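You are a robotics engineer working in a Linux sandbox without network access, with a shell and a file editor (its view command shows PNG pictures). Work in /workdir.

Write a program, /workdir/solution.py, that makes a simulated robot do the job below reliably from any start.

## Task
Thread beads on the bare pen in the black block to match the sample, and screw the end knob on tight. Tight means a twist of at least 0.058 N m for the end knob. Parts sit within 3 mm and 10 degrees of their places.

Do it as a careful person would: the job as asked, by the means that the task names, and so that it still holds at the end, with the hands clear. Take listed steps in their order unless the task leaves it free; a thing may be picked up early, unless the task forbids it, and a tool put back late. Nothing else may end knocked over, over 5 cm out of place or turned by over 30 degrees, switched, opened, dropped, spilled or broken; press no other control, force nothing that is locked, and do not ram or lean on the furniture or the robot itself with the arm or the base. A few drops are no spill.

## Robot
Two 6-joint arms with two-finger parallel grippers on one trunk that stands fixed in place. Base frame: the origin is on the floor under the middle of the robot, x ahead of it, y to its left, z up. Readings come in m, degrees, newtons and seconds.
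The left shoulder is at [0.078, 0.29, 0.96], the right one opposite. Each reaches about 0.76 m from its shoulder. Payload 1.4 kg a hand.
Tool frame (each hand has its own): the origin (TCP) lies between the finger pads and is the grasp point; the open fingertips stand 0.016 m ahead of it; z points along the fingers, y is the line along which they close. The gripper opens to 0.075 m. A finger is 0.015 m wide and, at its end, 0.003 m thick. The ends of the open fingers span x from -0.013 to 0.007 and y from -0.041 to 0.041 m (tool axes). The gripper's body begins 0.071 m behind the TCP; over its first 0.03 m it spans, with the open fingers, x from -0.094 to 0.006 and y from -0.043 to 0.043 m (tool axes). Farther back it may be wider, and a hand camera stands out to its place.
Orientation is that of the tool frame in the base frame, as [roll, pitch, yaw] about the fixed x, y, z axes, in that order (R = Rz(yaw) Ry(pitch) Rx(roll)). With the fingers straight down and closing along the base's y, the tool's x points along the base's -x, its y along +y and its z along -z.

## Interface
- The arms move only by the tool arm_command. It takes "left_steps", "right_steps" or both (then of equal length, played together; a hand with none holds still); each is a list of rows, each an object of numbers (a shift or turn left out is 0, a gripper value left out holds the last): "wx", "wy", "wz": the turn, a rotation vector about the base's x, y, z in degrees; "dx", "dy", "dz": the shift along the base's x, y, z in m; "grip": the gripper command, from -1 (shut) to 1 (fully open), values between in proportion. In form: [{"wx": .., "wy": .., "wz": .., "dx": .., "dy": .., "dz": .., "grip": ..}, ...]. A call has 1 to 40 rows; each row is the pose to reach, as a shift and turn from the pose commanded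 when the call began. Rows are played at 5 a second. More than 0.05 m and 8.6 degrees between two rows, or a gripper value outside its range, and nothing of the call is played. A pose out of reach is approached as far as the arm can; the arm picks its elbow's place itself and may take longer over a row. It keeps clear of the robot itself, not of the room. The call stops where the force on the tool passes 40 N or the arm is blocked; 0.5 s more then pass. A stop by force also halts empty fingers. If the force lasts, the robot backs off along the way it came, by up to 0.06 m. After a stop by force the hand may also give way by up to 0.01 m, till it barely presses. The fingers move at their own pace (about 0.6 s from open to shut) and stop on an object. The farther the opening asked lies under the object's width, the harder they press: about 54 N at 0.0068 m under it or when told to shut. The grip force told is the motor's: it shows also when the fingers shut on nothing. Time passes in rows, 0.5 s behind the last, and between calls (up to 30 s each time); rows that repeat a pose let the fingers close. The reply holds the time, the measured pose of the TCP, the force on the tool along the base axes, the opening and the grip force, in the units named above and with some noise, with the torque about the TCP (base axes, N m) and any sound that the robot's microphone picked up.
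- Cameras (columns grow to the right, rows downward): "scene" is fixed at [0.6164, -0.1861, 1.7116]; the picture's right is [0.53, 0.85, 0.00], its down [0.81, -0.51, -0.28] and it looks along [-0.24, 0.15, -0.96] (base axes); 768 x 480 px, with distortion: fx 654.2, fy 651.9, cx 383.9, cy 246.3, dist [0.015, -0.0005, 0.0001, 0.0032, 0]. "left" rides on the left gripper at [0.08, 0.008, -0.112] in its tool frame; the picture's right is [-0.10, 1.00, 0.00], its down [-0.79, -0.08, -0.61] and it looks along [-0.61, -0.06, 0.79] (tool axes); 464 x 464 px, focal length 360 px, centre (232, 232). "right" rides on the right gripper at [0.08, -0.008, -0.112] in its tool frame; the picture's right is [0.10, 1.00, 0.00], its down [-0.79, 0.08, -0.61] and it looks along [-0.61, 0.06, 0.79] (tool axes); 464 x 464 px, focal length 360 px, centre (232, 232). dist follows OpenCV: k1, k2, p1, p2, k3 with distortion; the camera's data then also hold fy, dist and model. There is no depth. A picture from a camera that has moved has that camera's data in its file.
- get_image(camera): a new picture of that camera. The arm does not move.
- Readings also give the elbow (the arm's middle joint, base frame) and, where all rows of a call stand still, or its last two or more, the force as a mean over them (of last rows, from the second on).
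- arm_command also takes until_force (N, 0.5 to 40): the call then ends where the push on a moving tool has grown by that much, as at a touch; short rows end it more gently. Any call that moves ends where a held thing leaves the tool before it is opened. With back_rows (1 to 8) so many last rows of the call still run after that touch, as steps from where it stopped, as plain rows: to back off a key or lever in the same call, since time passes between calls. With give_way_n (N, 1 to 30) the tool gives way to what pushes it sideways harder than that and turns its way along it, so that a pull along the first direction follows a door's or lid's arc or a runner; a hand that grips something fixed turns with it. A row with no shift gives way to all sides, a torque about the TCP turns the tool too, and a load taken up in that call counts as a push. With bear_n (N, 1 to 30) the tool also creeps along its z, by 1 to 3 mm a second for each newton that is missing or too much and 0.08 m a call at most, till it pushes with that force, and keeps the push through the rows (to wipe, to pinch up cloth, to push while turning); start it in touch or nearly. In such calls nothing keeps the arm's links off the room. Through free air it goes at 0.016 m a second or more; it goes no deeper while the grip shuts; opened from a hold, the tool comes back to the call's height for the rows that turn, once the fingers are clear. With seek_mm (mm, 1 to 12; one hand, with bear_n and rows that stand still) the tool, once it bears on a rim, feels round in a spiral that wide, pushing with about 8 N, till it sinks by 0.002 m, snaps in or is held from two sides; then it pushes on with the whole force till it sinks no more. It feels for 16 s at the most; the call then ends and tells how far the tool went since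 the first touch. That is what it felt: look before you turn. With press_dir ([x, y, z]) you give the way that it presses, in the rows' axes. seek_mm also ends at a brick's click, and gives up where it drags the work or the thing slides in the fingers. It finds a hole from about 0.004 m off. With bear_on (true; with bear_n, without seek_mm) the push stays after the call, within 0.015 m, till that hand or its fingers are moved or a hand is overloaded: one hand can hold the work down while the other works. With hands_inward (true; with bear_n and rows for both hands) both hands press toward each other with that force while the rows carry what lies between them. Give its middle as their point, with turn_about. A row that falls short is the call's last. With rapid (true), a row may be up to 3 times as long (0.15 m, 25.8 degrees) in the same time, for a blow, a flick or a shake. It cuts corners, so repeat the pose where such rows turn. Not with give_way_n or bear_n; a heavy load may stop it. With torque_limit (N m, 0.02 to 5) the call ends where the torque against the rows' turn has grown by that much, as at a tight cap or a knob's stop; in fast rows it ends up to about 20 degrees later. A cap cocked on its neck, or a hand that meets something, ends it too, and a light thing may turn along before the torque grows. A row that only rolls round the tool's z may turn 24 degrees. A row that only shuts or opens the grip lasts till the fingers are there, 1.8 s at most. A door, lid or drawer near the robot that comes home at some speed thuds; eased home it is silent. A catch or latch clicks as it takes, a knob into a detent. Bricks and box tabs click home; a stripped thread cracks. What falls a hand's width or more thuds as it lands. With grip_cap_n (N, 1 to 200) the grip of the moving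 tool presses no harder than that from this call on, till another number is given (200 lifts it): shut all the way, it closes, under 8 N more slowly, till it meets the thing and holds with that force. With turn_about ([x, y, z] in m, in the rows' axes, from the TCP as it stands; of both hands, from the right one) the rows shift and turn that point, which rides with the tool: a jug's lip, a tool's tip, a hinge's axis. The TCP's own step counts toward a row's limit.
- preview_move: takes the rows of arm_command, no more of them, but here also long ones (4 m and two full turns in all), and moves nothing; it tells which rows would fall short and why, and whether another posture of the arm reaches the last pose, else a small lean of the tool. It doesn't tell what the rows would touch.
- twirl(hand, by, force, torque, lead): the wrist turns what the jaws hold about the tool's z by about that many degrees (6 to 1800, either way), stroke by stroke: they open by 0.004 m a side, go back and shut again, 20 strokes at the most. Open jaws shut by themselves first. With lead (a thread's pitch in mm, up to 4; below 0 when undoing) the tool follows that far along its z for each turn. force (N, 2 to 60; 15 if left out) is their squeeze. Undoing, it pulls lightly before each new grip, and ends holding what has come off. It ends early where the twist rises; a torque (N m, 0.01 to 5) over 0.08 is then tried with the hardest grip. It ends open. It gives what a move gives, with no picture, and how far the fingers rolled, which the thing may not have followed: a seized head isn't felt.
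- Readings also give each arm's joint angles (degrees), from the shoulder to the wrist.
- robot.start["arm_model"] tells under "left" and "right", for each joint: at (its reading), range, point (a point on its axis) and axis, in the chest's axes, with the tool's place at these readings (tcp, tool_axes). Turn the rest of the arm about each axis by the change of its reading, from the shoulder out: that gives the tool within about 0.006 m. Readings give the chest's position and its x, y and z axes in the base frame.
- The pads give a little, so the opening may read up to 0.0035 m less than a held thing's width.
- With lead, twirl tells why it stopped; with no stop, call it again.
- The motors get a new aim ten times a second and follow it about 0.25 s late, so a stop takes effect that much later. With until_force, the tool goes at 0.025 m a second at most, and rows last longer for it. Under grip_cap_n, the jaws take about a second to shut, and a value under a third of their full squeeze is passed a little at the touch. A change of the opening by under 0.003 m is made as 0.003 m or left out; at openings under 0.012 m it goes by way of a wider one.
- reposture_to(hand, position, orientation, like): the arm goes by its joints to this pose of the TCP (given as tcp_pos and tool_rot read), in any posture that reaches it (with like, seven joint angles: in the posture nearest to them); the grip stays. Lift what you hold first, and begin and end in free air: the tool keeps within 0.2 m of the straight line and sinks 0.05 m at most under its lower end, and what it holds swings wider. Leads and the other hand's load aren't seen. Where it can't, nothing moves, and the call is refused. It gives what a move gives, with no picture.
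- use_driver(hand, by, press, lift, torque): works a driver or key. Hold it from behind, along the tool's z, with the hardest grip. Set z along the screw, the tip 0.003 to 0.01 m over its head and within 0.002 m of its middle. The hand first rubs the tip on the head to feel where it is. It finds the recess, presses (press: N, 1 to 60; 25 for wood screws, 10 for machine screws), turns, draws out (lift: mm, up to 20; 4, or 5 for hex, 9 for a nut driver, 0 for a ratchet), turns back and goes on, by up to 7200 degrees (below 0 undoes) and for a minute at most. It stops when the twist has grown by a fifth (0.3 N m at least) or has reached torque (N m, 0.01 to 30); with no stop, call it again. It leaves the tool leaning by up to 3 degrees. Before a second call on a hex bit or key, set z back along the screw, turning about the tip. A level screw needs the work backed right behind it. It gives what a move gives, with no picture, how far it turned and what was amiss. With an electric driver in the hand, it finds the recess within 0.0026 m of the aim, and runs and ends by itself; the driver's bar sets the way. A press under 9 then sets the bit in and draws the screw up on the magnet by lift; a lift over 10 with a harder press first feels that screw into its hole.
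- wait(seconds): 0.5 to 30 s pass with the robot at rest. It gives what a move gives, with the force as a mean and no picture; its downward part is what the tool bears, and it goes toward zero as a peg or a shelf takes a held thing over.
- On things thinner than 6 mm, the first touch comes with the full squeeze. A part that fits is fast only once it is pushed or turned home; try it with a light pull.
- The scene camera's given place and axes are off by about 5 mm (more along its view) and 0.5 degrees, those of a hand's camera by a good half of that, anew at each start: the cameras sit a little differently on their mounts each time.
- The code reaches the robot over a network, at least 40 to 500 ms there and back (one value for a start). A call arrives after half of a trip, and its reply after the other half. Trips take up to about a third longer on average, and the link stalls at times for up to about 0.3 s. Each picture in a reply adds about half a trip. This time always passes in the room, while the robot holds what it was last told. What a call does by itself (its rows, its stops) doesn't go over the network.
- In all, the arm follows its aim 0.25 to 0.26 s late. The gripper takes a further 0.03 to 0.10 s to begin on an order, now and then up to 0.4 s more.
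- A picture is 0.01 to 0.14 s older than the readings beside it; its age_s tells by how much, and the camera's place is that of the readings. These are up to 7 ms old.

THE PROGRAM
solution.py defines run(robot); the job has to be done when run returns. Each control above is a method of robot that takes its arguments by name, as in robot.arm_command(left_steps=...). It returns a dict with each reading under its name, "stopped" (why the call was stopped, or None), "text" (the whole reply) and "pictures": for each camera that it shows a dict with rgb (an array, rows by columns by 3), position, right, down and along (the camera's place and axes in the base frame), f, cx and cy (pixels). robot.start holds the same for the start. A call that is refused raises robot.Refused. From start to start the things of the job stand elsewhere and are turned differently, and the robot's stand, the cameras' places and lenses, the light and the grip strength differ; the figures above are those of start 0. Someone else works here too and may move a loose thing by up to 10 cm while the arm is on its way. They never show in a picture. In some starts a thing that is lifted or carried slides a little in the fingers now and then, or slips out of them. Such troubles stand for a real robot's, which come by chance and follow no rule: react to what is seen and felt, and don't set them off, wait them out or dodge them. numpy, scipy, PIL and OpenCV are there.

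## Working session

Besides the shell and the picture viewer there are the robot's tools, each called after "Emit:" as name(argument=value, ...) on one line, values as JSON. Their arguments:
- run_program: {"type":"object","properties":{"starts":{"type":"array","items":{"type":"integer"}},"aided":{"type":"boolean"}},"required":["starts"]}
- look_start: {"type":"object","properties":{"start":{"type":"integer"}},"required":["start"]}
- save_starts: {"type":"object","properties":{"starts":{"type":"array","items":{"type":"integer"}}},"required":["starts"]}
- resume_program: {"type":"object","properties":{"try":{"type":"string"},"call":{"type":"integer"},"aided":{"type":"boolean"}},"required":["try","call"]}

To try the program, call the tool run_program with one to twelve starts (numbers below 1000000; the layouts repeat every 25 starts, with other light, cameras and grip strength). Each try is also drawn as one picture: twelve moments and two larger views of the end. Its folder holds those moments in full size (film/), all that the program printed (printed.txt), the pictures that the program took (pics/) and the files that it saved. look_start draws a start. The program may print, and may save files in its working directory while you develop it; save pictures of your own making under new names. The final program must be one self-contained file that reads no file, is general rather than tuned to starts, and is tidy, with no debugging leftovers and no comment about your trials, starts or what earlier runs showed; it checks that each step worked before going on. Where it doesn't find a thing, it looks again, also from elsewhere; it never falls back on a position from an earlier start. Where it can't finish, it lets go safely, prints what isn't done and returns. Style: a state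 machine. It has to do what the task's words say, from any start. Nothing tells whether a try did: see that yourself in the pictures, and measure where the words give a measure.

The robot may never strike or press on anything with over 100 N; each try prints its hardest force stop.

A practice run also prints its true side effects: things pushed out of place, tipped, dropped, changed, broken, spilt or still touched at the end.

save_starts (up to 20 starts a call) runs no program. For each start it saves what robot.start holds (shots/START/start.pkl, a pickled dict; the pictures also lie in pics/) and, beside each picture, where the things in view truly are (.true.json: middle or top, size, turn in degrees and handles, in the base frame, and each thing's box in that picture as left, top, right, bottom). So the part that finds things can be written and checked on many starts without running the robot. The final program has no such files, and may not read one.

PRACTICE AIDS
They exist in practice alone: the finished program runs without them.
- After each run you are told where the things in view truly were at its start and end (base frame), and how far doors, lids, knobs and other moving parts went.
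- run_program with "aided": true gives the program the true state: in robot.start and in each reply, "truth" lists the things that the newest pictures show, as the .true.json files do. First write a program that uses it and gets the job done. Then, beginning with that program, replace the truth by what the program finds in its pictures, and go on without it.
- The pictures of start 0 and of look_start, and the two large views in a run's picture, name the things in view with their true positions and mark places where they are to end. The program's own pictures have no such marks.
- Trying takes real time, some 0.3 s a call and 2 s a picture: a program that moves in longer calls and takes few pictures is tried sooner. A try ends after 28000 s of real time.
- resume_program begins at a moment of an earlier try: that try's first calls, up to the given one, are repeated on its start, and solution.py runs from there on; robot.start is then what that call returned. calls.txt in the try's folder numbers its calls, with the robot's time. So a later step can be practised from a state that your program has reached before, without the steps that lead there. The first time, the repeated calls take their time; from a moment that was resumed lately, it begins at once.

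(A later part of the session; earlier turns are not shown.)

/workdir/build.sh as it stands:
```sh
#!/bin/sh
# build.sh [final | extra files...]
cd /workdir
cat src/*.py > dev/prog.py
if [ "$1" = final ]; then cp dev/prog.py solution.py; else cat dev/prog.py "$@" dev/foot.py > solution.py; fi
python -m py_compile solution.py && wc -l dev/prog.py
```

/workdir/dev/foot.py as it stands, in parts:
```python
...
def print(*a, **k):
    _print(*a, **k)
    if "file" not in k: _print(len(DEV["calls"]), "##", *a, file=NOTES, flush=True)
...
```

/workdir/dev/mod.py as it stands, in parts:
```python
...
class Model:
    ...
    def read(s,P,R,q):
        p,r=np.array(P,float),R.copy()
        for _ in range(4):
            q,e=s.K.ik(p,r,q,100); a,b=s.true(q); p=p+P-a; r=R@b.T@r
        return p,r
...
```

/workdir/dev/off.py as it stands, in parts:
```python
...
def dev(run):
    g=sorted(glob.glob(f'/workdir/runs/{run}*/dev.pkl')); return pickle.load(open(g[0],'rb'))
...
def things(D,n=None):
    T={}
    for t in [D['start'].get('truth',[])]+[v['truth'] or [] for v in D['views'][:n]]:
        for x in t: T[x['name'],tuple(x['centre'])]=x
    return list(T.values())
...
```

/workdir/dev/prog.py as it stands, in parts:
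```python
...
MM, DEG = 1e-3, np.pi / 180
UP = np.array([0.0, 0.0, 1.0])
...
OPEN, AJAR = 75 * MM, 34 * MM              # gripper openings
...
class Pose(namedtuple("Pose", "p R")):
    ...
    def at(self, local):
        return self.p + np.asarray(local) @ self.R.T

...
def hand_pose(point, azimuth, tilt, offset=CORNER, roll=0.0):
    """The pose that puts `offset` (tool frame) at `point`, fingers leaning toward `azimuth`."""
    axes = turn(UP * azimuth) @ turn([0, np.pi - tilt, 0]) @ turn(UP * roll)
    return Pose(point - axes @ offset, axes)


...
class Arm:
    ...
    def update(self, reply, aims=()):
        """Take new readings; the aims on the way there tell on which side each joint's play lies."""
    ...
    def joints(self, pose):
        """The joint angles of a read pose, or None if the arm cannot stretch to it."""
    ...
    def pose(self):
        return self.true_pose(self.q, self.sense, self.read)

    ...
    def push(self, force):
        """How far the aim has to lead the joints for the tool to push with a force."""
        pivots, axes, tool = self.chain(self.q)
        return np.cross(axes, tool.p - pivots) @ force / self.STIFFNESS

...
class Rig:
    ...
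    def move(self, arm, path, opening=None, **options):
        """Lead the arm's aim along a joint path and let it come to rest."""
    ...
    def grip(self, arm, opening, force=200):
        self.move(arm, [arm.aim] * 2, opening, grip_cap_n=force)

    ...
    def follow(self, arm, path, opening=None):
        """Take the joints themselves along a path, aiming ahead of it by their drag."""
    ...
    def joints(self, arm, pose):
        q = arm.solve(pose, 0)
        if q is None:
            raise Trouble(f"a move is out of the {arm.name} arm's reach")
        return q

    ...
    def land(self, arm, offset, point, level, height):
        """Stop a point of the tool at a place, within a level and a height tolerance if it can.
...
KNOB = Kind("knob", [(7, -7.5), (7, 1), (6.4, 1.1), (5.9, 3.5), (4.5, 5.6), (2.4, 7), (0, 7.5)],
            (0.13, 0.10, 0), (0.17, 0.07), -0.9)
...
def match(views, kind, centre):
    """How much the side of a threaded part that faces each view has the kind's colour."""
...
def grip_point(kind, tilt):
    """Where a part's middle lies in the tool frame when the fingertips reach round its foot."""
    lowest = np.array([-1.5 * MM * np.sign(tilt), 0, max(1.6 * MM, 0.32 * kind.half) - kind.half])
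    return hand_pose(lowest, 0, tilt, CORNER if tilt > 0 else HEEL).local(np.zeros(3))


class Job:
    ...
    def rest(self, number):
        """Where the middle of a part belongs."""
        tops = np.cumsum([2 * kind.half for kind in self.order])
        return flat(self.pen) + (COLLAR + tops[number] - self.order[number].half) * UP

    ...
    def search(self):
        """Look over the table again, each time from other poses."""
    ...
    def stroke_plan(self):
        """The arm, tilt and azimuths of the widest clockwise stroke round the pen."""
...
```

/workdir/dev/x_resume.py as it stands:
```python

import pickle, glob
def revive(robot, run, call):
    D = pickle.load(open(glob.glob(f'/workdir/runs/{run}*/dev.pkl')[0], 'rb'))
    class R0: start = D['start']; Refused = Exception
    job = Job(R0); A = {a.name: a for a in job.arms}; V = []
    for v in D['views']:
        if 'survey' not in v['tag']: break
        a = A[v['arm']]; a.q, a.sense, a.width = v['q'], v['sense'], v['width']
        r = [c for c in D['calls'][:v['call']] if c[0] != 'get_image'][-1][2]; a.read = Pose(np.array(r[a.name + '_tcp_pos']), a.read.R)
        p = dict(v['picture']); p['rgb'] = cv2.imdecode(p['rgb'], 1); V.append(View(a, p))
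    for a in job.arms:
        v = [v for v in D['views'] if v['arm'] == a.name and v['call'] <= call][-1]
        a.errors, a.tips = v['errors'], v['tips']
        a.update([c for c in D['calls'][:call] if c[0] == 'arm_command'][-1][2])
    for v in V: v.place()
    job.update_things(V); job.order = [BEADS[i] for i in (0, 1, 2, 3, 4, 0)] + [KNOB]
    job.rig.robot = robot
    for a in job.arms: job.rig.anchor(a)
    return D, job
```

Emit:
run_program(starts=[232,239,240,260,235,201,202,204,205,206,209,211], aided=true)

```text
start 232: the program ran to its end; ended at 2176 s after 773 calls; force stops 0; side effects: none; picture: runs/045_start232/film.png
truly, at the start (base frame, m): gold spacer bead middle [0.652, -0.031, 0.744], turned -115.0 degrees; purple round bead middle [0.438, -0.063, 0.747], turned 80.0 degrees; white faceted bead middle [0.368, 0.166, 0.745], turned 50.0 degrees; pink melon bead middle [0.541, -0.262, 0.748], turned -140.0 degrees; teal round bead middle [0.355, -0.054, 0.747], turned 56.0 degrees; gold spacer bead middle [0.401, 0.036, 0.744], turned -142.0 degrees; end knob middle [0.325, -0.117, 0.748], turned -27.0 degrees; bare pen middle [0.511, -0.04, 0.822], turned -90.0 degrees; pin board middle [0.479, -0.17, 0.747], turned -90.0 degrees; pin board middle [0.479, 0.09, 0.747], turned -90.0 degrees; blue faceted bead middle [0.505, -0.17, 0.755], turned -90.0 degrees; pen block middle [0.511, -0.04, 0.764], turned -90.0 degrees; yellow round bead middle [0.557, 0.09, 0.757], turned -90.0 degrees; sample stand middle [0.59, 0.204, 0.823], turned -71.0 degrees; sliding lid middle [0.466, 0.362, 0.749], turned 0.0 degrees
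truly, at the end (base frame, m): gold spacer bead middle [0.513, -0.039, 0.887], turned 166.0 degrees; purple round bead middle [0.513, -0.039, 0.835], turned 89.0 degrees; white faceted bead middle [0.513, -0.039, 0.847], turned 30.0 degrees; pink melon bead middle [0.513, -0.039, 0.86], turned -110.0 degrees; teal round bead middle [0.513, -0.039, 0.876], turned 23.0 degrees; gold spacer bead middle [0.513, -0.039, 0.824], turned -140.0 degrees; end knob middle [0.513, -0.039, 0.898], turned -149.0 degrees
sample: gold, purple, white, pink, teal, gold, knob
the gold is on the rod
the purple is on the rod
the white is on the rod
the pink is on the rod
the teal is on the rod
pick: the gold is no longer where it was
choose: no gold is in view
align: the gold did not go onto the rod
the gold is on the rod
the knob is on the rod
the knob resists with 0.073 N m
the knob resists with 0.099 N m
done: the beads match the sample and the knob is tight
calls 773 views 127 real 1210 cpu 32 rss 307 (-1, -1) (-1, -1)

start 239: the program ran to its end; ended at 1967 s after 683 calls; force stops 0; side effects: none; picture: runs/045_start239/film.png
truly, at the start (base frame, m): gold spacer bead middle [0.416, 0.077, 0.744], turned -61.0 degrees; purple round bead middle [0.332, 0.029, 0.747], turned -67.0 degrees; white faceted bead middle [0.616, 0.015, 0.745], turned 6.0 degrees; pink melon bead middle [0.342, -0.056, 0.748], turned -136.0 degrees; teal round bead middle [0.376, 0.057, 0.747], turned -34.0 degrees; gold spacer bead middle [0.3, -0.09, 0.744], turned 33.0 degrees; end knob middle [0.463, -0.068, 0.748], turned -118.0 degrees; pin board middle [0.429, 0.14, 0.747], turned -90.0 degrees; bare pen middle [0.461, 0.01, 0.822], turned -90.0 degrees; yellow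 round bead middle [0.507, 0.14, 0.757], turned -90.0 degrees; pen block middle [0.461, 0.01, 0.764], turned -90.0 degrees; pin board middle [0.429, -0.12, 0.747], turned -90.0 degrees; blue faceted bead middle [0.455, -0.12, 0.755], turned -90.0 degrees; sliding lid middle [0.416, 0.412, 0.749], turned 0.0 degrees; sample stand middle [0.599, 0.208, 0.823], turned -66.0 degrees
truly, at the end (base frame, m): gold spacer bead middle [0.466, 0.012, 0.824], turned -95.0 degrees; purple round bead middle [0.466, 0.012, 0.835], turned -70.0 degrees; white faceted bead middle [0.466, 0.012, 0.847], turned -35.0 degrees; pink melon bead middle [0.466, 0.012, 0.86], turned -131.0 degrees; teal round bead middle [0.466, 0.012, 0.876], turned -38.0 degrees; gold spacer bead middle [0.466, 0.012, 0.887], turned 22.0 degrees; end knob middle [0.466, 0.012, 0.898], turned 144.0 degrees
sample: gold, purple, white, pink, teal, gold, knob
the gold is on the rod
the purple is on the rod
the white is on the rod
the pink is on the rod
the teal is on the rod
the gold is on the rod
choose: no knob is in view
choose: no knob is in view
choose: no knob is in view
choose: no knob is in view
the knob is on the rod
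the knob resists with 0.059 N m
the knob resists with 0.111 N m
done: the beads match the sample and the knob is tight
calls 683 views 131 real 1035 cpu 38 rss 306 (-1, -1) (-1, -1)

start 240: the program ran to its end; ended at 1892 s after 667 calls; force stops 0; side effects: none; picture: runs/045_start240/film.png
truly, at the start (base frame, m): gold spacer bead middle [0.222, -0.398, 0.744], turned 16.0 degrees; purple round bead middle [0.551, -0.291, 0.747], turned -154.0 degrees; white faceted bead middle [0.307, -0.207, 0.745], turned 103.0 degrees; pink melon bead middle [0.371, -0.24, 0.748], turned -25.0 degrees; teal round bead middle [0.386, -0.329, 0.747], turned -18.0 degrees; gold spacer bead middle [0.474, -0.375, 0.744], turned 161.0 degrees; end knob middle [0.513, -0.044, 0.748], turned 65.0 degrees; pin board middle [0.325, -0.353, 0.747], turned -135.0 degrees; blue faceted bead middle [0.343, -0.371, 0.755], turned -135.0 degrees; bare pen middle [0.439, -0.284, 0.822], turned -135.0 degrees; pen block middle [0.439, -0.284, 0.764], turned -135.0 degrees; pin board middle [0.508, -0.169, 0.747], turned -135.0 degrees; yellow round bead middle [0.564, -0.224, 0.757], turned -135.0 degrees
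truly, at the end (base frame, m): gold spacer bead middle [0.441, -0.284, 0.887], turned -176.0 degrees; purple round bead middle [0.441, -0.284, 0.835], turned -109.0 degrees; white faceted bead middle [0.44, -0.284, 0.847], turned 118.0 degrees; pink melon bead middle [0.441, -0.284, 0.86], turned 28.0 degrees; teal round bead middle [0.441, -0.284, 0.876], turned 48.0 degrees; gold spacer bead middle [0.441, -0.284, 0.824], turned -131.0 degrees; end knob middle [0.441, -0.284, 0.898], turned -13.0 degrees
sample: gold, purple, white, pink, teal, gold, knob
the gold is on the rod
the purple is on the rod
pick: the white is no longer where it was
the white is on the rod
the pink is on the rod
the teal is on the rod
the gold is on the rod
the knob is on the rod
the knob resists with 0.063 N m
the knob resists with 0.096 N m
done: the beads match the sample and the knob is tight
calls 667 views 106 real 1035 cpu 28 rss 305 (-1, -1) (-1, -1)

start 260: the program ran to its end; ended at 1946 s after 692 calls; force stops 0; side effects: none; picture: runs/045_start260/film.png
truly, at the start (base frame, m): gold spacer bead middle [0.733, -0.039, 0.744], turned -95.0 degrees; purple round bead middle [0.38, 0.067, 0.747], turned 104.0 degrees; white faceted bead middle [0.482, 0.04, 0.745], turned -123.0 degrees; pink melon bead middle [0.469, -0.022, 0.748], turned -44.0 degrees; teal round bead middle [0.371, -0.079, 0.747], turned 6.0 degrees; gold spacer bead middle [0.661, 0.0, 0.744], turned -124.0 degrees; end knob middle [0.416, -0.056, 0.748], turned -157.0 degrees; pin board middle [0.529, 0.14, 0.747], turned -90.0 degrees; bare pen middle [0.561, 0.01, 0.822], turned -90.0 degrees; pen block middle [0.561, 0.01, 0.764], turned -90.0 degrees; yellow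 round bead middle [0.607, 0.14, 0.757], turned -90.0 degrees; pin board middle [0.529, -0.12, 0.747], turned -90.0 degrees; sample stand middle [0.605, 0.252, 0.823], turned -51.0 degrees; blue faceted bead middle [0.555, -0.12, 0.755], turned -90.0 degrees; sliding lid middle [0.516, 0.412, 0.749], turned 0.0 degrees
truly, at the end (base frame, m): gold spacer bead middle [0.567, 0.012, 0.887], turned -107.0 degrees; purple round bead middle [0.567, 0.012, 0.835], turned 41.0 degrees; white faceted bead middle [0.567, 0.012, 0.847], turned 165.0 degrees; pink melon bead middle [0.567, 0.012, 0.86], turned -115.0 degrees; teal round bead middle [0.567, 0.012, 0.876], turned -91.0 degrees; gold spacer bead middle [0.567, 0.012, 0.824], turned -122.0 degrees; end knob middle [0.567, 0.012, 0.898], turned 21.0 degrees
sample: gold, purple, white, pink, teal, gold, knob
the gold is on the rod
the purple is on the rod
the white is on the rod
the pink is on the rod
the teal is on the rod
the gold is on the rod
the knob is on the rod
the knob resists with 0.073 N m
the knob resists with 0.126 N m
done: the beads match the sample and the knob is tight
calls 692 views 96 real 1111 cpu 25 rss 307 (-1, -1) (-1, -1)

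start 235: the program ran to its end; ended at 1964 s after 681 calls; force stops 0; side effects: none; picture: runs/045_start235/film.png
truly, at the start (base frame, m): gold spacer bead middle [0.734, -0.038, 0.744], turned -95.0 degrees; purple round bead middle [0.38, 0.067, 0.747], turned 104.0 degrees; white faceted bead middle [0.482, 0.04, 0.745], turned -123.0 degrees; pink melon bead middle [0.469, -0.022, 0.748], turned -44.0 degrees; teal round bead middle [0.371, -0.079, 0.747], turned 6.0 degrees; gold spacer bead middle [0.661, 0.0, 0.744], turned -124.0 degrees; end knob middle [0.416, -0.056, 0.748], turned -157.0 degrees; pin board middle [0.529, -0.12, 0.747], turned -90.0 degrees; pin board middle [0.529, 0.14, 0.747], turned -90.0 degrees; blue faceted bead middle [0.555, -0.12, 0.755], turned -90.0 degrees; bare pen middle [0.561, 0.01, 0.822], turned -90.0 degrees; pen block middle [0.561, 0.01, 0.764], turned -90.0 degrees; yellow round bead middle [0.607, 0.14, 0.757], turned -90.0 degrees; sample stand middle [0.605, 0.252, 0.823], turned -50.0 degrees; sliding lid middle [0.516, 0.412, 0.749], turned 0.0 degrees
truly, at the end (base frame, m): gold spacer bead middle [0.563, 0.01, 0.887], turned -104.0 degrees; purple round bead middle [0.563, 0.01, 0.835], turned 104.0 degrees; white faceted bead middle [0.563, 0.01, 0.847], turned -118.0 degrees; pink melon bead middle [0.563, 0.01, 0.86], turned -36.0 degrees; teal round bead middle [0.563, 0.01, 0.876], turned 8.0 degrees; gold spacer bead middle [0.563, 0.011, 0.824], turned -99.0 degrees; end knob middle [0.563, 0.01, 0.898], turned 83.0 degrees
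sample: gold, purple, white, pink, teal, gold, knob
the gold is on the rod
the purple is on the rod
the white is on the rod
the pink is on the rod
the teal is on the rod
pick: the gold is no longer where it was
the gold is on the rod
the knob is on the rod
the knob resists with 0.052 N m
the knob resists with 0.087 N m
the knob resists with 0.077 N m
done: the beads match the sample and the knob is tight
calls 681 views 107 real 1040 cpu 29 rss 305 (-1, -1) (-1, -1)

start 201: the program ran to its end; ended at 1881 s after 673 calls; force stops 0; side effects: none; picture: runs/045_start201/film.png
truly, at the start (base frame, m): gold spacer bead middle [0.355, 0.029, 0.744], turned 132.0 degrees; purple round bead middle [0.339, -0.129, 0.747], turned -64.0 degrees; white faceted bead middle [0.38, -0.061, 0.745], turned 146.0 degrees; pink melon bead middle [0.601, -0.034, 0.748], turned -105.0 degrees; teal round bead middle [0.446, 0.017, 0.747], turned -159.0 degrees; gold spacer bead middle [0.409, -0.229, 0.744], turned 81.0 degrees; end knob middle [0.678, -0.04, 0.748], turned -51.0 degrees; bare pen middle [0.511, -0.04, 0.822], turned -90.0 degrees; pin board middle [0.479, 0.09, 0.747], turned -90.0 degrees; pin board middle [0.479, -0.17, 0.747], turned -90.0 degrees; blue faceted bead middle [0.505, -0.17, 0.755], turned -90.0 degrees; pen block middle [0.511, -0.04, 0.764], turned -90.0 degrees; yellow round bead middle [0.557, 0.09, 0.757], turned -90.0 degrees; sliding lid middle [0.466, 0.362, 0.749], turned 0.0 degrees; sample stand middle [0.632, 0.181, 0.823], turned -101.0 degrees
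truly, at the end (base frame, m): gold spacer bead middle [0.512, -0.039, 0.824], turned 99.0 degrees; purple round bead middle [0.512, -0.039, 0.835], turned -90.0 degrees; white faceted bead middle [0.512, -0.039, 0.847], turned 110.0 degrees; pink melon bead middle [0.512, -0.039, 0.86], turned -111.0 degrees; teal round bead middle [0.512, -0.039, 0.876], turned 117.0 degrees; gold spacer bead middle [0.512, -0.039, 0.887], turned -73.0 degrees; end knob middle [0.512, -0.039, 0.898], turned -146.0 degrees
sample: gold, purple, white, pink, teal, gold, knob
the gold is on the rod
the purple is on the rod
the white is on the rod
the pink is on the rod
the teal is on the rod
the gold is on the rod
the knob is on the rod
the knob resists with 0.054 N m
the knob resists with 0.081 N m
the knob resists with 0.133 N m
done: the beads match the sample and the knob is tight
calls 673 views 105 real 1097 cpu 28 rss 305 (-1, -1) (-1, -1)

start 202: the program ran to its end; ended at 1922 s after 733 calls; force stops 0; side effects: none; picture: runs/045_start202/film.png
truly, at the start (base frame, m): gold spacer bead middle [0.271, -0.001, 0.744], turned 160.0 degrees; purple round bead middle [0.276, 0.064, 0.747], turned 37.0 degrees; white faceted bead middle [0.346, -0.12, 0.745], turned 10.0 degrees; pink melon bead middle [0.291, -0.22, 0.748], turned 38.0 degrees; teal round bead middle [0.376, -0.075, 0.747], turned -141.0 degrees; gold spacer bead middle [0.603, -0.096, 0.744], turned -130.0 degrees; end knob middle [0.434, 0.038, 0.748], turned -144.0 degrees; pin board middle [0.429, -0.17, 0.747], turned -90.0 degrees; blue faceted bead middle [0.455, -0.17, 0.755], turned -90.0 degrees; bare pen middle [0.461, -0.04, 0.822], turned -90.0 degrees; pin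 board middle [0.429, 0.09, 0.747], turned -90.0 degrees; pen block middle [0.461, -0.04, 0.764], turned -90.0 degrees; yellow round bead middle [0.507, 0.09, 0.757], turned -90.0 degrees; sample stand middle [0.566, 0.192, 0.823], turned -55.0 degrees; sliding lid middle [0.416, 0.362, 0.749], turned 0.0 degrees
truly, at the end (base frame, m): gold spacer bead middle [0.464, -0.03, 0.887], turned -104.0 degrees; purple round bead middle [0.463, -0.029, 0.835], turned -16.0 degrees; white faceted bead middle [0.463, -0.029, 0.847], turned -45.0 degrees; pink melon bead middle [0.464, -0.029, 0.86], turned -11.0 degrees; teal round bead middle [0.464, -0.029, 0.876], turned 157.0 degrees; gold spacer bead middle [0.463, -0.029, 0.824], turned -131.0 degrees; end knob middle [0.463, -0.03, 0.898], turned 11.0 degrees
sample: gold, purple, white, pink, teal, gold, knob
the gold is on the rod
the purple is on the rod
the white is on the rod
the pink is on the rod
the teal is on the rod
the gold is on the rod
choose: no knob is in view
choose: no knob is in view
the knob is on the rod
the knob resists with 0.029 N m
the knob resists with 0.060 N m
the knob resists with 0.096 N m
verify: the pen does not look like the sample
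done: the beads match the sample and the knob is tight
calls 733 views 124 real 1144 cpu 35 rss 307 (-1, -1) (-1, -1)

start 204: the program ran to its end; ended at 1844 s after 680 calls; force stops 0; side effects: none; picture: runs/045_start204/film.png
truly, at the start (base frame, m): gold spacer bead middle [0.362, -0.196, 0.744], turned 24.0 degrees; purple round bead middle [0.293, 0.108, 0.747], turned -106.0 degrees; white faceted bead middle [0.281, 0.036, 0.745], turned -172.0 degrees; pink melon bead middle [0.38, 0.065, 0.748], turned -6.0 degrees; teal round bead middle [0.424, 0.299, 0.747], turned -112.0 degrees; gold spacer bead middle [0.403, 0.141, 0.744], turned 85.0 degrees; end knob middle [0.558, -0.045, 0.748], turned 156.0 degrees; bare pen middle [0.461, 0.06, 0.822], turned -90.0 degrees; pin board middle [0.429, 0.19, 0.747], turned -90.0 degrees; pin board middle [0.429, -0.07, 0.747], turned -90.0 degrees; pen block middle [0.461, 0.06, 0.764], turned -90.0 degrees; blue faceted bead middle [0.455, -0.07, 0.755], turned -90.0 degrees; yellow round bead middle [0.507, 0.19, 0.757], turned -90.0 degrees; sample stand middle [0.614, 0.231, 0.823], turned -64.0 degrees; sliding lid middle [0.416, 0.462, 0.749], turned 0.0 degrees
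truly, at the end (base frame, m): gold spacer bead middle [0.462, 0.059, 0.824], turned 26.0 degrees; purple round bead middle [0.463, 0.059, 0.835], turned -109.0 degrees; white faceted bead middle [0.462, 0.059, 0.847], turned -168.0 degrees; pink melon bead middle [0.462, 0.059, 0.86], turned -26.0 degrees; teal round bead middle [0.462, 0.059, 0.876], turned -169.0 degrees; gold spacer bead middle [0.462, 0.059, 0.887], turned 88.0 degrees; end knob middle [0.462, 0.059, 0.898], turned 101.0 degrees
sample: gold, purple, white, pink, teal, gold, knob
the gold is on the rod
the purple is on the rod
the white is on the rod
the pink is on the rod
the teal is on the rod
the gold is on the rod
the knob is on the rod
the knob resists with 0.084 N m
the knob resists with 0.088 N m
done: the beads match the sample and the knob is tight
calls 680 views 99 real 1104 cpu 28 rss 305 (-1, -1) (-1, -1)

start 205: the program ran to its end; ended at 1931 s after 655 calls; force stops 0; side effects: none; picture: runs/045_start205/film.png
truly, at the start (base frame, m): gold spacer bead middle [0.312, 0.256, 0.744], turned 74.0 degrees; purple round bead middle [0.34, 0.06, 0.747], turned 3.0 degrees; white faceted bead middle [0.564, -0.025, 0.745], turned 15.0 degrees; pink melon bead middle [0.243, -0.045, 0.748], turned -62.0 degrees; teal round bead middle [0.518, -0.003, 0.747], turned -174.0 degrees; gold spacer bead middle [0.383, 0.019, 0.744], turned -133.0 degrees; end knob middle [0.48, -0.144, 0.748], turned 179.0 degrees; pin board middle [0.429, 0.19, 0.747], turned -90.0 degrees; bare pen middle [0.461, 0.06, 0.822], turned -90.0 degrees; sample stand middle [0.411, 0.319, 0.823], turned -62.0 degrees; pin board middle [0.429, -0.07, 0.747], turned -90.0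 degrees; blue faceted bead middle [0.455, -0.07, 0.755], turned -90.0 degrees; pen block middle [0.461, 0.06, 0.764], turned -90.0 degrees; yellow round bead middle [0.507, 0.19, 0.757], turned -90.0 degrees; sliding lid middle [0.416, 0.462, 0.749], turned 0.0 degrees
truly, at the end (base frame, m): gold spacer bead middle [0.464, 0.06, 0.887], turned 65.0 degrees; purple round bead middle [0.463, 0.06, 0.835], turned -18.0 degrees; white faceted bead middle [0.464, 0.06, 0.847], turned 37.0 degrees; pink melon bead middle [0.464, 0.06, 0.86], turned -44.0 degrees; teal round bead middle [0.464, 0.06, 0.876], turned -158.0 degrees; gold spacer bead middle [0.463, 0.059, 0.824], turned -152.0 degrees; end knob middle [0.463, 0.059, 0.898], turned 18.0 degrees
sample: gold, purple, white, pink, teal, gold, knob
the gold is on the rod
the purple is on the rod
the white is on the rod
the pink is on the rod
the teal is on the rod
the gold is on the rod
the knob is on the rod
the knob resists with 0.031 N m
the knob resists with 0.040 N m
the knob resists with 0.079 N m
the knob resists with 0.124 N m
done: the beads match the sample and the knob is tight
calls 655 views 93 real 1194 cpu 28 rss 305 (-1, -1) (-1, -1)

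start 206: the program ran to its end; ended at 1843 s after 712 calls; force stops 0; side effects: none; picture: runs/045_start206/film.png
truly, at the start (base frame, m): gold spacer bead middle [0.436, 0.107, 0.744], turned 61.0 degrees; purple round bead middle [0.338, 0.128, 0.747], turned 28.0 degrees; white faceted bead middle [0.359, 0.07, 0.745], turned 133.0 degrees; pink melon bead middle [0.411, -0.137, 0.748], turned 125.0 degrees; teal round bead middle [0.314, -0.113, 0.747], turned 179.0 degrees; gold spacer bead middle [0.544, -0.015, 0.744], turned -180.0 degrees; end knob middle [0.353, -0.007, 0.748], turned -10.0 degrees; pin board middle [0.479, 0.19, 0.747], turned -90.0 degrees; bare pen middle [0.511, 0.06, 0.822], turned -90.0 degrees; pin board middle [0.479, -0.07, 0.747], turned -90.0 degrees; pen block middle [0.511, 0.06, 0.764], turned -90.0 degrees; sample stand middle [0.525, 0.276, 0.823], turned -95.0 degrees; blue faceted bead middle [0.505, -0.07, 0.755], turned -90.0 degrees; yellow round bead middle [0.557, 0.19, 0.757], turned -90.0 degrees; sliding lid middle [0.466, 0.462, 0.749], turned 0.0 degrees
truly, at the end (base frame, m): gold spacer bead middle [0.516, 0.062, 0.824], turned 64.0 degrees; purple round bead middle [0.516, 0.062, 0.835], turned 19.0 degrees; white faceted bead middle [0.516, 0.062, 0.847], turned 128.0 degrees; pink melon bead middle [0.517, 0.062, 0.86], turned 147.0 degrees; teal round bead middle [0.517, 0.062, 0.876], turned 167.0 degrees; gold spacer bead middle [0.517, 0.062, 0.887], turned 158.0 degrees; end knob middle [0.517, 0.062, 0.898], turned -113.0 degrees
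sample: gold, purple, white, pink, teal, gold, knob
the gold is on the rod
the purple is on the rod
the white is on the rod
the pink is on the rod
the teal is on the rod
the gold is on the rod
the knob is on the rod
the knob resists with 0.030 N m
the knob resists with 0.073 N m
the knob resists with 0.150 N m
done: the beads match the sample and the knob is tight
calls 712 views 99 real 1158 cpu 28 rss 304 (-1, -1) (-1, -1)

start 209: the program ran to its end; ended at 1879 s after 753 calls; force stops 0; side effects: none; picture: runs/045_start209/film.png
truly, at the start (base frame, m): gold spacer bead middle [0.555, -0.182, 0.744], turned 132.0 degrees; purple round bead middle [0.454, 0.133, 0.747], turned 79.0 degrees; white faceted bead middle [0.39, -0.138, 0.745], turned -135.0 degrees; pink melon bead middle [0.666, 0.044, 0.748], turned 155.0 degrees; teal round bead middle [0.374, 0.138, 0.747], turned 167.0 degrees; gold spacer bead middle [0.497, 0.056, 0.744], turned -125.0 degrees; end knob middle [0.462, 0.075, 0.748], turned -123.0 degrees; bare pen middle [0.561, 0.06, 0.822], turned -90.0 degrees; pin board middle [0.529, 0.19, 0.747], turned -90.0 degrees; pin board middle [0.529, -0.07, 0.747], turned -90.0 degrees; pen block middle [0.561, 0.06, 0.764], turned -90.0 degrees; blue faceted bead middle [0.555, -0.07, 0.755], turned -90.0 degrees; sample stand middle [0.525, 0.319, 0.823], turned -71.0 degrees; yellow round bead middle [0.607, 0.19, 0.757], turned -90.0 degrees
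truly, at the end (base frame, m): gold spacer bead middle [0.568, 0.061, 0.887], turned 74.0 degrees; purple round bead middle [0.568, 0.061, 0.835], turned 4.0 degrees; white faceted bead middle [0.568, 0.061, 0.847], turned 174.0 degrees; pink melon bead middle [0.568, 0.061, 0.86], turned 90.0 degrees; teal round bead middle [0.568, 0.061, 0.876], turned 70.0 degrees; gold spacer bead middle [0.568, 0.061, 0.824], turned 172.0 degrees; end knob middle [0.568, 0.061, 0.898], turned 23.0 degrees
sample: gold, purple, white, pink, teal, gold, knob
the gold is on the rod
the purple is on the rod
the white is on the rod
the pink is on the rod
the teal is on the rod
the gold is on the rod
the knob is on the rod
the knob resists with 0.046 N m
the knob resists with 0.088 N m
the knob resists with 0.163 N m
done: the beads match the sample and the knob is tight
calls 753 views 103 real 1173 cpu 26 rss 305 (-1, -1) (-1, -1)

start 211: the program ran to its end; ended at 1648 s after 608 calls; force stops 0; side effects: none; picture: runs/045_start211/film.png
truly, at the start (base frame, m): gold spacer bead middle [0.682, -0.056, 0.744], turned 156.0 degrees; purple round bead middle [0.36, -0.141, 0.747], turned -87.0 degrees; white faceted bead middle [0.388, -0.069, 0.745], turned 74.0 degrees; pink melon bead middle [0.677, 0.057, 0.748], turned -72.0 degrees; teal round bead middle [0.49, -0.252, 0.747], turned 58.0 degrees; gold spacer bead middle [0.469, -0.056, 0.744], turned 72.0 degrees; end knob middle [0.44, 0.055, 0.748], turned 84.0 degrees; pin board middle [0.529, -0.12, 0.747], turned -90.0 degrees; sliding lid middle [0.516, 0.412, 0.749], turned 0.0 degrees; blue faceted bead middle [0.555, -0.12, 0.755], turned -90.0 degrees; bare pen middle [0.561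, 0.01, 0.822], turned -90.0 degrees; pen block middle [0.561, 0.01, 0.764], turned -90.0 degrees; wooden bead case middle [0.576, 0.63, 0.761], turned -90.0 degrees
truly, at the end (base frame, m): gold spacer bead middle [0.566, 0.012, 0.887], turned -174.0 degrees; purple round bead middle [0.566, 0.011, 0.835], turned -67.0 degrees; white faceted bead middle [0.566, 0.012, 0.847], turned 85.0 degrees; pink melon bead middle [0.566, 0.012, 0.86], turned -130.0 degrees; teal round bead middle [0.566, 0.012, 0.876], turned 94.0 degrees; gold spacer bead middle [0.566, 0.012, 0.824], turned 91.0 degrees; end knob middle [0.566, 0.012, 0.898], turned -24.0 degrees
sample: gold, purple, white, pink, teal, gold, knob
the gold is on the rod
the purple is on the rod
the white is on the rod
the pink is on the rod
the teal is on the rod
the gold is on the rod
the knob is on the rod
the knob resists with 0.052 N m
the knob resists with 0.108 N m
done: the beads match the sample and the knob is tight
calls 608 views 91 real 925 cpu 23 rss 304 (-1, -1) (-1, -1)
```

```bash
cd /workdir/dev && cat w43.py; python3 w43.py 045 | cut -c1-260; python3 w43.py 043 | cut -c1-200
```

```text
from off import *
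for run in sys.argv[1:]:
  for f in sorted(glob.glob(f'/workdir/runs/{run}_start*/dev.pkl')):
    D=pickle.load(open(f,'rb')); seq=[]
    for i,v in enumerate(D['views']):
        for t in v['truth'] or []:
            if t['name']=='pen block':
                x=(*np.round(np.array(t['centre'][:2])*1e3).astype(int).tolist(),round(t['yaw']))
                if not seq or seq[-1][1]!=x: seq.append((v['call'],x))
    print(f.split('/')[-2],seq[:1],seq[1:][-4:])
print(t)
045_start201 [(3, (511, -40, -90))] [(665, (512, -39, -91))]
045_start202 [(3, (461, -40, -90))] [(693, (463, -29, -110))]
045_start204 [(3, (461, 60, -90))] [(673, (462, 59, -91))]
045_start205 [(3, (461, 60, -90))] [(648, (463, 59, -92))]
045_start206 [(3, (511, 60, -90))] [(705, (516, 62, -97))]
045_start209 [(3, (561, 60, -90))] [(746, (568, 61, -104))]
045_start211 [(3, (561, 10, -90))] [(601, (566, 12, -97))]
045_start232 [(3, (511, -40, -90))] [(765, (513, -39, -91))]
045_start235 [(3, (561, 10, -90))] [(674, (563, 11, -93))]
045_start239 [(3, (461, 10, -90))] [(676, (466, 12, -97))]
045_start240 [(3, (439, -284, -135))] [(660, (441, -284, -136))]
045_start260 [(3, (561, 10, -90))] [(685, (567, 12, -98))]
{'name': 'sliding lid', 'centre': [0.516, 0.412, 0.749], 'size': [0.188, 0.126, 0.019], 'yaw': 0.0, 'tilt': 0, 'foot_top_z': [0.74, 0.759]}
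043_start132 [(3, (511, -40, -90))] [(852, (511, -39, -91))]
043_start133 [(3, (439, -284, -135))] [(881, (440, -284, -136))]
043_start135 [(3, (561, 10, -90))] [(803, (562, 10, -91)), (1007, (562, 10, -92))]
043_start139 [(3, (461, 10, -90))] [(925, (462, 10, -91))]
043_start140 [(3, (439, -284, -135))] [(698, (441, -284, -136))]
043_start143 [(3, (461, 10, -90))] [(814, (462, 9, -91))]
043_start145 [(3, (461, 60, -90))] [(733, (462, 60, -91))]
043_start146 [(3, (411, -40, -90))] [(768, (412, -39, -91))]
043_start147 [(3, (461, 10, -90))] [(841, (462, 10, -91))]
043_start149 [(3, (439, -284, -135))] [(634, (440, -284, -135)), (783, (440, -284, -136))]
043_start152 [(3, (461, -40, -90))] [(821, (462, -39, -91))]
043_start210 [(3, (561, 10, -90))] [(687, (562, 10, -91))]
{'name': 'sliding lid', 'centre': [0.516, 0.412, 0.749], 'size': [0.188, 0.126, 0.019], 'yaw': 0.0, 'tilt': 0, 'foot_top_z': [0.74, 0.759]}
```

```bash
cd /workdir && grep -E "^[0-9]+ (stroke|  stroke|  grip|## the knob r)" runs/045_start202/notes.txt | cut -c1-80 | (head -3; echo; tail -16); cd dev; cat > w56.py <<'E'
from off import *
import re
for f in sorted(glob.glob('/workdir/runs/%s*/notes.txt' % sys.argv[1])):
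    D = dev(f.split('/')[-2]); F = []; T = []; G = []
    for l in open(f):
        m = re.match(r'(\d+) stroke \d+.*\[(.*)\]', l)
        if m:
            fn, k, r = D['calls'][int(m.group(1)) - 1]; n = 'left' if 'left_steps' in k else 'right'
            F.append(r[n + '_contact_force']); T.append([float(x) for x in m.group(2).split()]); G.append(r[n + '_grasp_force'])
    print(f.split('/')[-2], n, len(F), 'F', np.mean(F, 0), np.std(F, 0), 'end', np.mean(T, 0), 'grip %.0f' % np.mean(G))
E
python3 w56.py 045
```

```text
338   stroke right 40.0 [ 35. -35.]
343   grip [0.2 1.1 0.7] 12.5 59.1
344 stroke 1 twist 0.00 [ 2.6 -1.5 -0.6] 12.5

045_start201 right 34 F [-4.49 -4.04  3.23] [1.36 1.12 0.82] end [-0.07 -0.74 -1.67] grip 60
045_start202 right 34 F [-3.68 -3.52  3.69] [1.64 1.31 0.72] end [ 1.09 -1.04 -1.35] grip 59
045_start204 left 33 F [-4.84  1.74  3.16] [1.18 0.57 0.61] end [ 0.32 -1.32 -1.96] grip 54
045_start205 left 34 F [-4.55  1.67  3.33] [1.39 0.57 0.69] end [ 0.01 -1.69 -1.41] grip 57
045_start206 left 33 F [-4.68  1.21  3.42] [1.88 0.81 0.7 ] end [ 0.59 -1.74 -1.76] grip 57
045_start209 left 34 F [-5.78  1.55  2.96] [1.53 0.69 0.79] end [-0.37 -1.81 -2.05] grip 60
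045_start211 left 33 F [-6.37  2.45  2.47] [2.91 1.24 1.01] end [ 0.39 -1.51 -1.88] grip 52
045_start232 right 34 F [-4.84 -4.21  2.86] [1.49 1.19 0.65] end [ 1.12 -0.96 -1.48] grip 57
045_start235 left 34 F [-5.36  1.89  2.46] [3.4  1.54 1.13] end [-0.14 -2.23 -1.7 ] grip 53
045_start239 left 33 F [-4.99  2.33  2.95] [1.16 0.85 0.66] end [-0.08 -1.46 -1.89] grip 58
045_start240 right 33 F [-4.24 -1.7   4.08] [0.96 0.72 0.61] end [ 1.66 -1.64 -1.32] grip 59
045_start260 left 34 F [-6.81  2.8   2.55] [2.56 1.18 0.86] end [ 0.31 -2.81 -1.9 ] grip 53
```

```bash
cd /workdir && grep -E "^[0-9]+ (stroke|## the knob r)" runs/045_start202/notes.txt | cut -c1-70 | tail -11; cat > dev/x_exp.py <<'E'
import re
RUN, CALL, PRESS, COUNT = '045_start202', 0, 4, 7
def run(robot):
    np.set_printoptions(precision=1)
    D, self = revive(robot, RUN, CALL); self.done = 7
    arm, tilt, azimuths = self.stroke_plan()
    base = np.median([D['calls'][int(m.group(1)) - 1][2][arm.name + '_ft_torque'][2] for m in map(re.compile(r'(\d+) stroke \d').match, open(f'/workdir/runs/{RUN}/notes.txt')) if m][:28])
    offset, knob = grip_point(KNOB, tilt), self.rest(-1) - 2.5 * MM * UP
    def swing(angles, lift, lead=0):
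        self.rig.follow(arm, [self.rig.joints(arm, hand_pose(knob + lift * UP, angle, tilt, offset)) + lead for angle in angles])
    def block():
        T = robot.get_image(camera='scene')['truth'] + robot.get_image(camera=arm.name)['truth']
        T = {t['name']: (np.round(np.array(t['centre']) * 1e3).tolist(), t['yaw'], t['tilt']) for t in T}
        return [T.get(n) for n in ('pen block', 'bare pen', 'end knob')]
    print(block())
    for n in range(COUNT):
        self.rig.land(arm, offset, knob, 2 * MM, 1.5 * MM)
        self.rig.grip(arm, 0)
        press = arm.push(-PRESS * UP)
        swing(azimuths[1:], -2 * MM, press)
        W = np.array([(lambda r: r[arm.name + '_contact_force'] + r[arm.name + '_ft_torque'])(robot.wait(seconds=0.5)) for _ in range(10)]).mean(0)
        print(n, (arm.pose.at(offset) - knob) * 1e3, W[:3], 'twist %.3f' % (W[5] - base), block())
        self.rig.move(arm, [arm.aim - press])
        self.rig.grip(arm, AJAR)
        swing(azimuths[::-1], 6 * MM)
E
```

```text
580 stroke 27 twist 0.06 [-0.5 -1.6 -2.3] 12.5
602 stroke 28 twist 0.02 [ 1.1 -1.5 -0.9] 12.7
608 stroke 29 twist 0.02 [ 0.8 -0.6 -0.9] 12.5
614 stroke 30 twist -0.06 [ 1.  -1.4 -1. ] 12.7
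620 stroke 31 twist 0.08 [ 1.5 -1.1 -1.7] 12.5
636 ## the knob resists with 0.029 N m
643 stroke 32 twist 0.09 [ 0.5 -1.6 -1.3] 12.5
659 ## the knob resists with 0.060 N m
665 stroke 33 twist 0.01 [ 1.2 -1.3 -1.3] 12.5
671 stroke 34 twist 0.12 [ 2.8  5.2 -0.5] 12.7
687 ## the knob resists with 0.096 N m
```

```bash
cd /workdir && sed -i "s/^RUN, CALL, PRESS, COUNT = .*/RUN, CALL, PRESS, COUNT = '045_start202', 617, 4, 5/" dev/x_exp.py && ./build.sh dev/x_resume.py dev/x_exp.py
```

```text
1650 dev/prog.py
```

Emit:
resume_program(try="045_start202", call=617, aided=true)

```text
start 202: the program ran to its end; ended at 1826 s after 94 calls; force stops 0; side effects: bp block was pushed out of place; picture: runs/046_start202/film.png
truly, at the start (base frame, m): gold spacer bead middle [0.271, -0.001, 0.744], turned 160.0 degrees; purple round bead middle [0.276, 0.064, 0.747], turned 37.0 degrees; white faceted bead middle [0.346, -0.12, 0.745], turned 10.0 degrees; pink melon bead middle [0.291, -0.22, 0.748], turned 38.0 degrees; teal round bead middle [0.376, -0.075, 0.747], turned -141.0 degrees; gold spacer bead middle [0.603, -0.096, 0.744], turned -130.0 degrees; end knob middle [0.434, 0.038, 0.748], turned -144.0 degrees; pin board middle [0.429, -0.17, 0.747], turned -90.0 degrees; blue faceted bead middle [0.455, -0.17, 0.755], turned -90.0 degrees; bare pen middle [0.461, -0.04, 0.822], turned -90.0 degrees; pin board middle [0.429, 0.09, 0.747], turned -90.0 degrees; pen block middle [0.461, -0.04, 0.764], turned -90.0 degrees; yellow round bead middle [0.507, 0.09, 0.757], turned -90.0 degrees; sample stand middle [0.566, 0.192, 0.823], turned -55.0 degrees; sliding lid middle [0.416, 0.362, 0.749], turned 0.0 degrees
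truly, at the end (base frame, m): gold spacer bead middle [0.487, -0.026, 0.887], turned -146.0 degrees; purple round bead middle [0.486, -0.025, 0.835], turned -60.0 degrees; white faceted bead middle [0.486, -0.025, 0.847], turned -88.0 degrees; pink melon bead middle [0.487, -0.025, 0.86], turned -54.0 degrees; teal round bead middle [0.487, -0.026, 0.876], turned 114.0 degrees; gold spacer bead middle [0.486, -0.024, 0.824], turned -174.0 degrees; end knob middle [0.487, -0.026, 0.898], turned -49.0 degrees; bare pen middle [0.486, -0.024, 0.822], turned -156.0 degrees; pen block middle [0.485, -0.023, 0.764], turned -156.0 degrees; blue faceted bead middle [0.455, -0.17, 0.755], turned -90.0 degrees; pin board middle [0.429, -0.17, 0.747], turned -90.0 degrees; yellow round bead middle [0.507, 0.09, 0.757], turned -90.0 degrees; pin board middle [0.429, 0.09, 0.747], turned -90.0 degrees; sample stand middle [0.566, 0.192, 0.823], turned -55.0 degrees; sliding lid middle [0.416, 0.362, 0.749], turned 0.0 degrees
[([463.0, -39.0, 764.0], -90.0, 0), ([464.0, -39.0, 822.0], -91.0, 1), ([465.0, -39.0, 898.0], -98.0, 1)]
0 [ 1.1 -0.9 -0.9] [-3.4 -3.6  3.3] twist 0.003 [([463.0, -39.0, 764.0], -90.0, 0), ([463.0, -39.0, 822.0], -93.0, 1), ([465.0, -38.0, 898.0], -167.0, 1)]
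1 [ 0.8 -1.4 -0.5] [-3.5 -3.2  4.2] twist 0.072 [([463.0, -39.0, 764.0], -91.0, 0), ([464.0, -39.0, 822.0], -94.0, 1), ([465.0, -38.0, 898.0], 124.0, 1)]
2 [-0.1 -0.5 -0.6] [-3.9 -4.   3.7] twist 0.121 [([463.0, -38.0, 764.0], -92.0, 0), ([463.0, -38.0, 822.0], -99.0, 0), ([463.0, -38.0, 898.0], 60.0, 0)]
3 [-0.3  1.8 -1.1] [-3.1 -2.4  4.3] twist 0.027 [([460.0, -34.0, 764.0], -98.0, 0), ([461.0, -34.0, 822.0], -101.0, 1), ([462.0, -34.0, 898.0], 10.0, 1)]
4 [12.8  9.   0.4] [-0.7 -1.5  0.7] twist 0.136 [([485.0, -24.0, 765.0], -156.0, 2), ([482.0, -25.0, 823.0], -162.0, 3), ([479.0, -27.0, 899.0], -55.0, 3)]
calls 94 views 26 real 154 cpu 8 rss 340 (-1, -1) (-1, -1)
```

```bash
cd /workdir && sed -i "s/^RUN, CALL, PRESS, COUNT = .*/RUN, CALL, PRESS, COUNT = '045_start202', 617, 10, 5/" dev/x_exp.py && ./build.sh dev/x_resume.py dev/x_exp.py
```

```text
1650 dev/prog.py
```

Emit:
resume_program(try="045_start202", call=617, aided=true)

```text
start 202: the program ran to its end; ended at 1676 s after 7 calls; force stops 0; side effects: bp bead1 is still touched; bp knob is still touched; picture: runs/047_start202/film.png
truly, at the start (base frame, m): gold spacer bead middle [0.271, -0.001, 0.744], turned 160.0 degrees; purple round bead middle [0.276, 0.064, 0.747], turned 37.0 degrees; white faceted bead middle [0.346, -0.12, 0.745], turned 10.0 degrees; pink melon bead middle [0.291, -0.22, 0.748], turned 38.0 degrees; teal round bead middle [0.376, -0.075, 0.747], turned -141.0 degrees; gold spacer bead middle [0.603, -0.096, 0.744], turned -130.0 degrees; end knob middle [0.434, 0.038, 0.748], turned -144.0 degrees; pin board middle [0.429, -0.17, 0.747], turned -90.0 degrees; blue faceted bead middle [0.455, -0.17, 0.755], turned -90.0 degrees; bare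 pen middle [0.461, -0.04, 0.822], turned -90.0 degrees; pin board middle [0.429, 0.09, 0.747], turned -90.0 degrees; pen block middle [0.461, -0.04, 0.764], turned -90.0 degrees; yellow round bead middle [0.507, 0.09, 0.757], turned -90.0 degrees; sample stand middle [0.566, 0.192, 0.823], turned -55.0 degrees; sliding lid middle [0.416, 0.362, 0.749], turned 0.0 degrees
truly, at the end (base frame, m): gold spacer bead middle [0.467, -0.036, 0.886], turned -85.0 degrees; purple round bead middle [0.465, -0.037, 0.835], turned 4.0 degrees; white faceted bead middle [0.465, -0.037, 0.847], turned -24.0 degrees; pink melon bead middle [0.466, -0.037, 0.86], turned 10.0 degrees; teal round bead middle [0.466, -0.037, 0.875], turned 177.0 degrees; gold spacer bead middle [0.464, -0.038, 0.824], turned -109.0 degrees; end knob middle [0.467, -0.036, 0.898], turned -167.0 degrees; bare pen middle [0.464, -0.038, 0.822], turned -90.0 degrees; pen block middle [0.463, -0.039, 0.764], turned -90.0 degrees; yellow round bead middle [0.507, 0.09, 0.757], turned -90.0 degrees; blue faceted bead middle [0.455, -0.17, 0.755], turned -90.0 degrees; pin board middle [0.429, 0.09, 0.747], turned -90.0 degrees; pin board middle [0.429, -0.17, 0.747], turned -90.0 degrees; sample stand middle [0.566, 0.192, 0.823], turned -55.0 degrees; sliding lid middle [0.416, 0.362, 0.749], turned 0.0 degrees
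[([463.0, -39.0, 764.0], -90.0, 0), ([464.0, -39.0, 822.0], -91.0, 1), ([465.0, -39.0, 898.0], -98.0, 1)]
Traceback (most recent call last):
  File "solution.py", line 1728, in run
    try: _run(Logged(robot))
         ~~~~^^^^^^^^^^^^^^^
  File "solution.py", line 1690, in run
    swing(azimuths[1:], -2 * MM, press)
    ~~~~~^^^^^^^^^^^^^^^^^^^^^^^^^^^^^^
  File "solution.py", line 1680, in swing
    self.rig.follow(arm, [self.rig.joints(arm, hand_pose(knob + lift * UP, angle, tilt, offset)) + lead for angle in angles])
    ~~~~~~~~~~~~~~~^^^^^^^^^^^^^^^^^^^^^^^^^^^^^^^^^^^^^^^^^^^^^^^^^^^^^^^^^^^^^^^^^^^^^^^^^^^^^^^^^^^^^^^^^^^^^^^^^^^^^^^^^^
  File "solution.py", line 371, in follow
    self.move(arm, aims, opening)
    ~~~~~~~~~^^^^^^^^^^^^^^^^^^^^
  File "solution.py", line 355, in move
    raise Trouble(f"the {arm.name} arm stopped: {reply['stopped'] or 'it fell short'}")
<run_path>.Trouble: the right arm stopped: it fell short
calls 7 views 26 real 23 cpu 7 rss 340 (-1, -1) (-1, -1)
```

```bash
cd /workdir/dev && cat > w57.py <<'E'
from off import *
import re
for run in sys.argv[1:]:
  for f in sorted(glob.glob('/workdir/runs/%s_*/notes.txt' % run)):
    D = dev(f.split('/')[-2]); L = open(f).read(); m = re.search(r'(\d+) ## the knob is on the rod', L)
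    if not m: continue
    c0 = int(m.group(1)); last = {}; rel = []
    for v in D['views']:
        T = {t['name']: t for t in v['truth'] or []}; last.update(T)
        if v['call'] > c0 and 'end knob' in T: rel.append((v['call'], T['end knob']['yaw'] - last['bare pen']['yaw'], 'bare pen' in T))
    over = (rel[0][1] - rel[-1][1] + 60) % 360 - 60
    print(f.split('/')[-2], 'over %.0f' % over, rel[0][2], rel[-1][2], 'strokes', len(re.findall(r'\d stroke \d', L)), ' '.join(re.findall(r'resists with (\S+)', L)), 'block', last['pen block']['yaw'] - [t for t in things(D, 12) if t['name'] == 'pen block'][0]['yaw'])
E
python3 w57.py 039 043 045
```

```text
039_start110 over 107 True True strokes 37  block -9.0
039_start113 over 109 True True strokes 37  block -1.0
039_start125 over 63 True True strokes 35  block -1.0
039_start128 over 70 True True strokes 35  block 0.0
039_start130 over 87 True True strokes 35  block 0.0
039_start131 over 90 True True strokes 35  block -1.0
039_start132 over 90 True True strokes 36  block -11.0
039_start133 over 101 True True strokes 36  block -7.0
039_start135 over 92 True True strokes 36  block -22.0
039_start138 over 105 True True strokes 36  block -1.0
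039_start160 over 89 True True strokes 36  block -1.0
039_start185 over 221 True True strokes 43  block -11.0
043_start132 over 103 True True strokes 35 0.057 0.081 0.094 block -1.0
043_start133 over 98 True True strokes 35 0.031 0.066 0.075 0.082 block -1.0
043_start135 over 118 True True strokes 37 0.048 0.074 0.070 0.093 block -2.0
043_start139 over 73 True True strokes 36 0.034 0.056 0.075 0.099 block -1.0
043_start140 over 66 True True strokes 33 0.037 0.050 block -1.0
043_start143 over 109 True True strokes 36 0.030 0.042 0.059 0.079 0.085 block -1.0
043_start145 over 64 True True strokes 36 0.056 0.046 0.051 0.074 0.091 block -1.0
043_start146 over 73 True True strokes 36 0.051 0.057 0.070 0.068 0.095 block -1.0
043_start147 over 111 True True strokes 36 0.029 0.054 0.053 0.086 0.085 block -1.0
043_start149 over 96 True True strokes 35 0.039 0.059 0.071 0.120 block -1.0
043_start152 over 58 True True strokes 34 0.041 0.066 0.089 block -1.0
043_start210 over 94 True True strokes 36 0.043 0.062 0.076 block -1.0
045_start201 over 117 True True strokes 34 0.054 0.081 0.133 block -1.0
045_start202 over 156 True True strokes 34 0.029 0.060 0.096 block -20.0
045_start204 over 84 True True strokes 33 0.084 0.088 block -1.0
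045_start205 over 151 True True strokes 34 0.031 0.040 0.079 0.124 block -2.0
045_start206 over 103 True True strokes 33 0.030 0.073 0.150 block -7.0
045_start209 over 160 True True strokes 34 0.046 0.088 0.163 block -14.0
045_start211 over 115 True True strokes 33 0.052 0.108 block -7.0
045_start232 over 134 True True strokes 34 0.073 0.099 block -1.0
045_start235 over 139 True True strokes 34 0.052 0.087 0.077 block -3.0
045_start239 over 86 True True strokes 33 0.059 0.111 block -7.0
045_start240 over 114 True True strokes 33 0.063 0.096 block -1.0
045_start260 over 156 True True strokes 34 0.073 0.126 block -8.0
```

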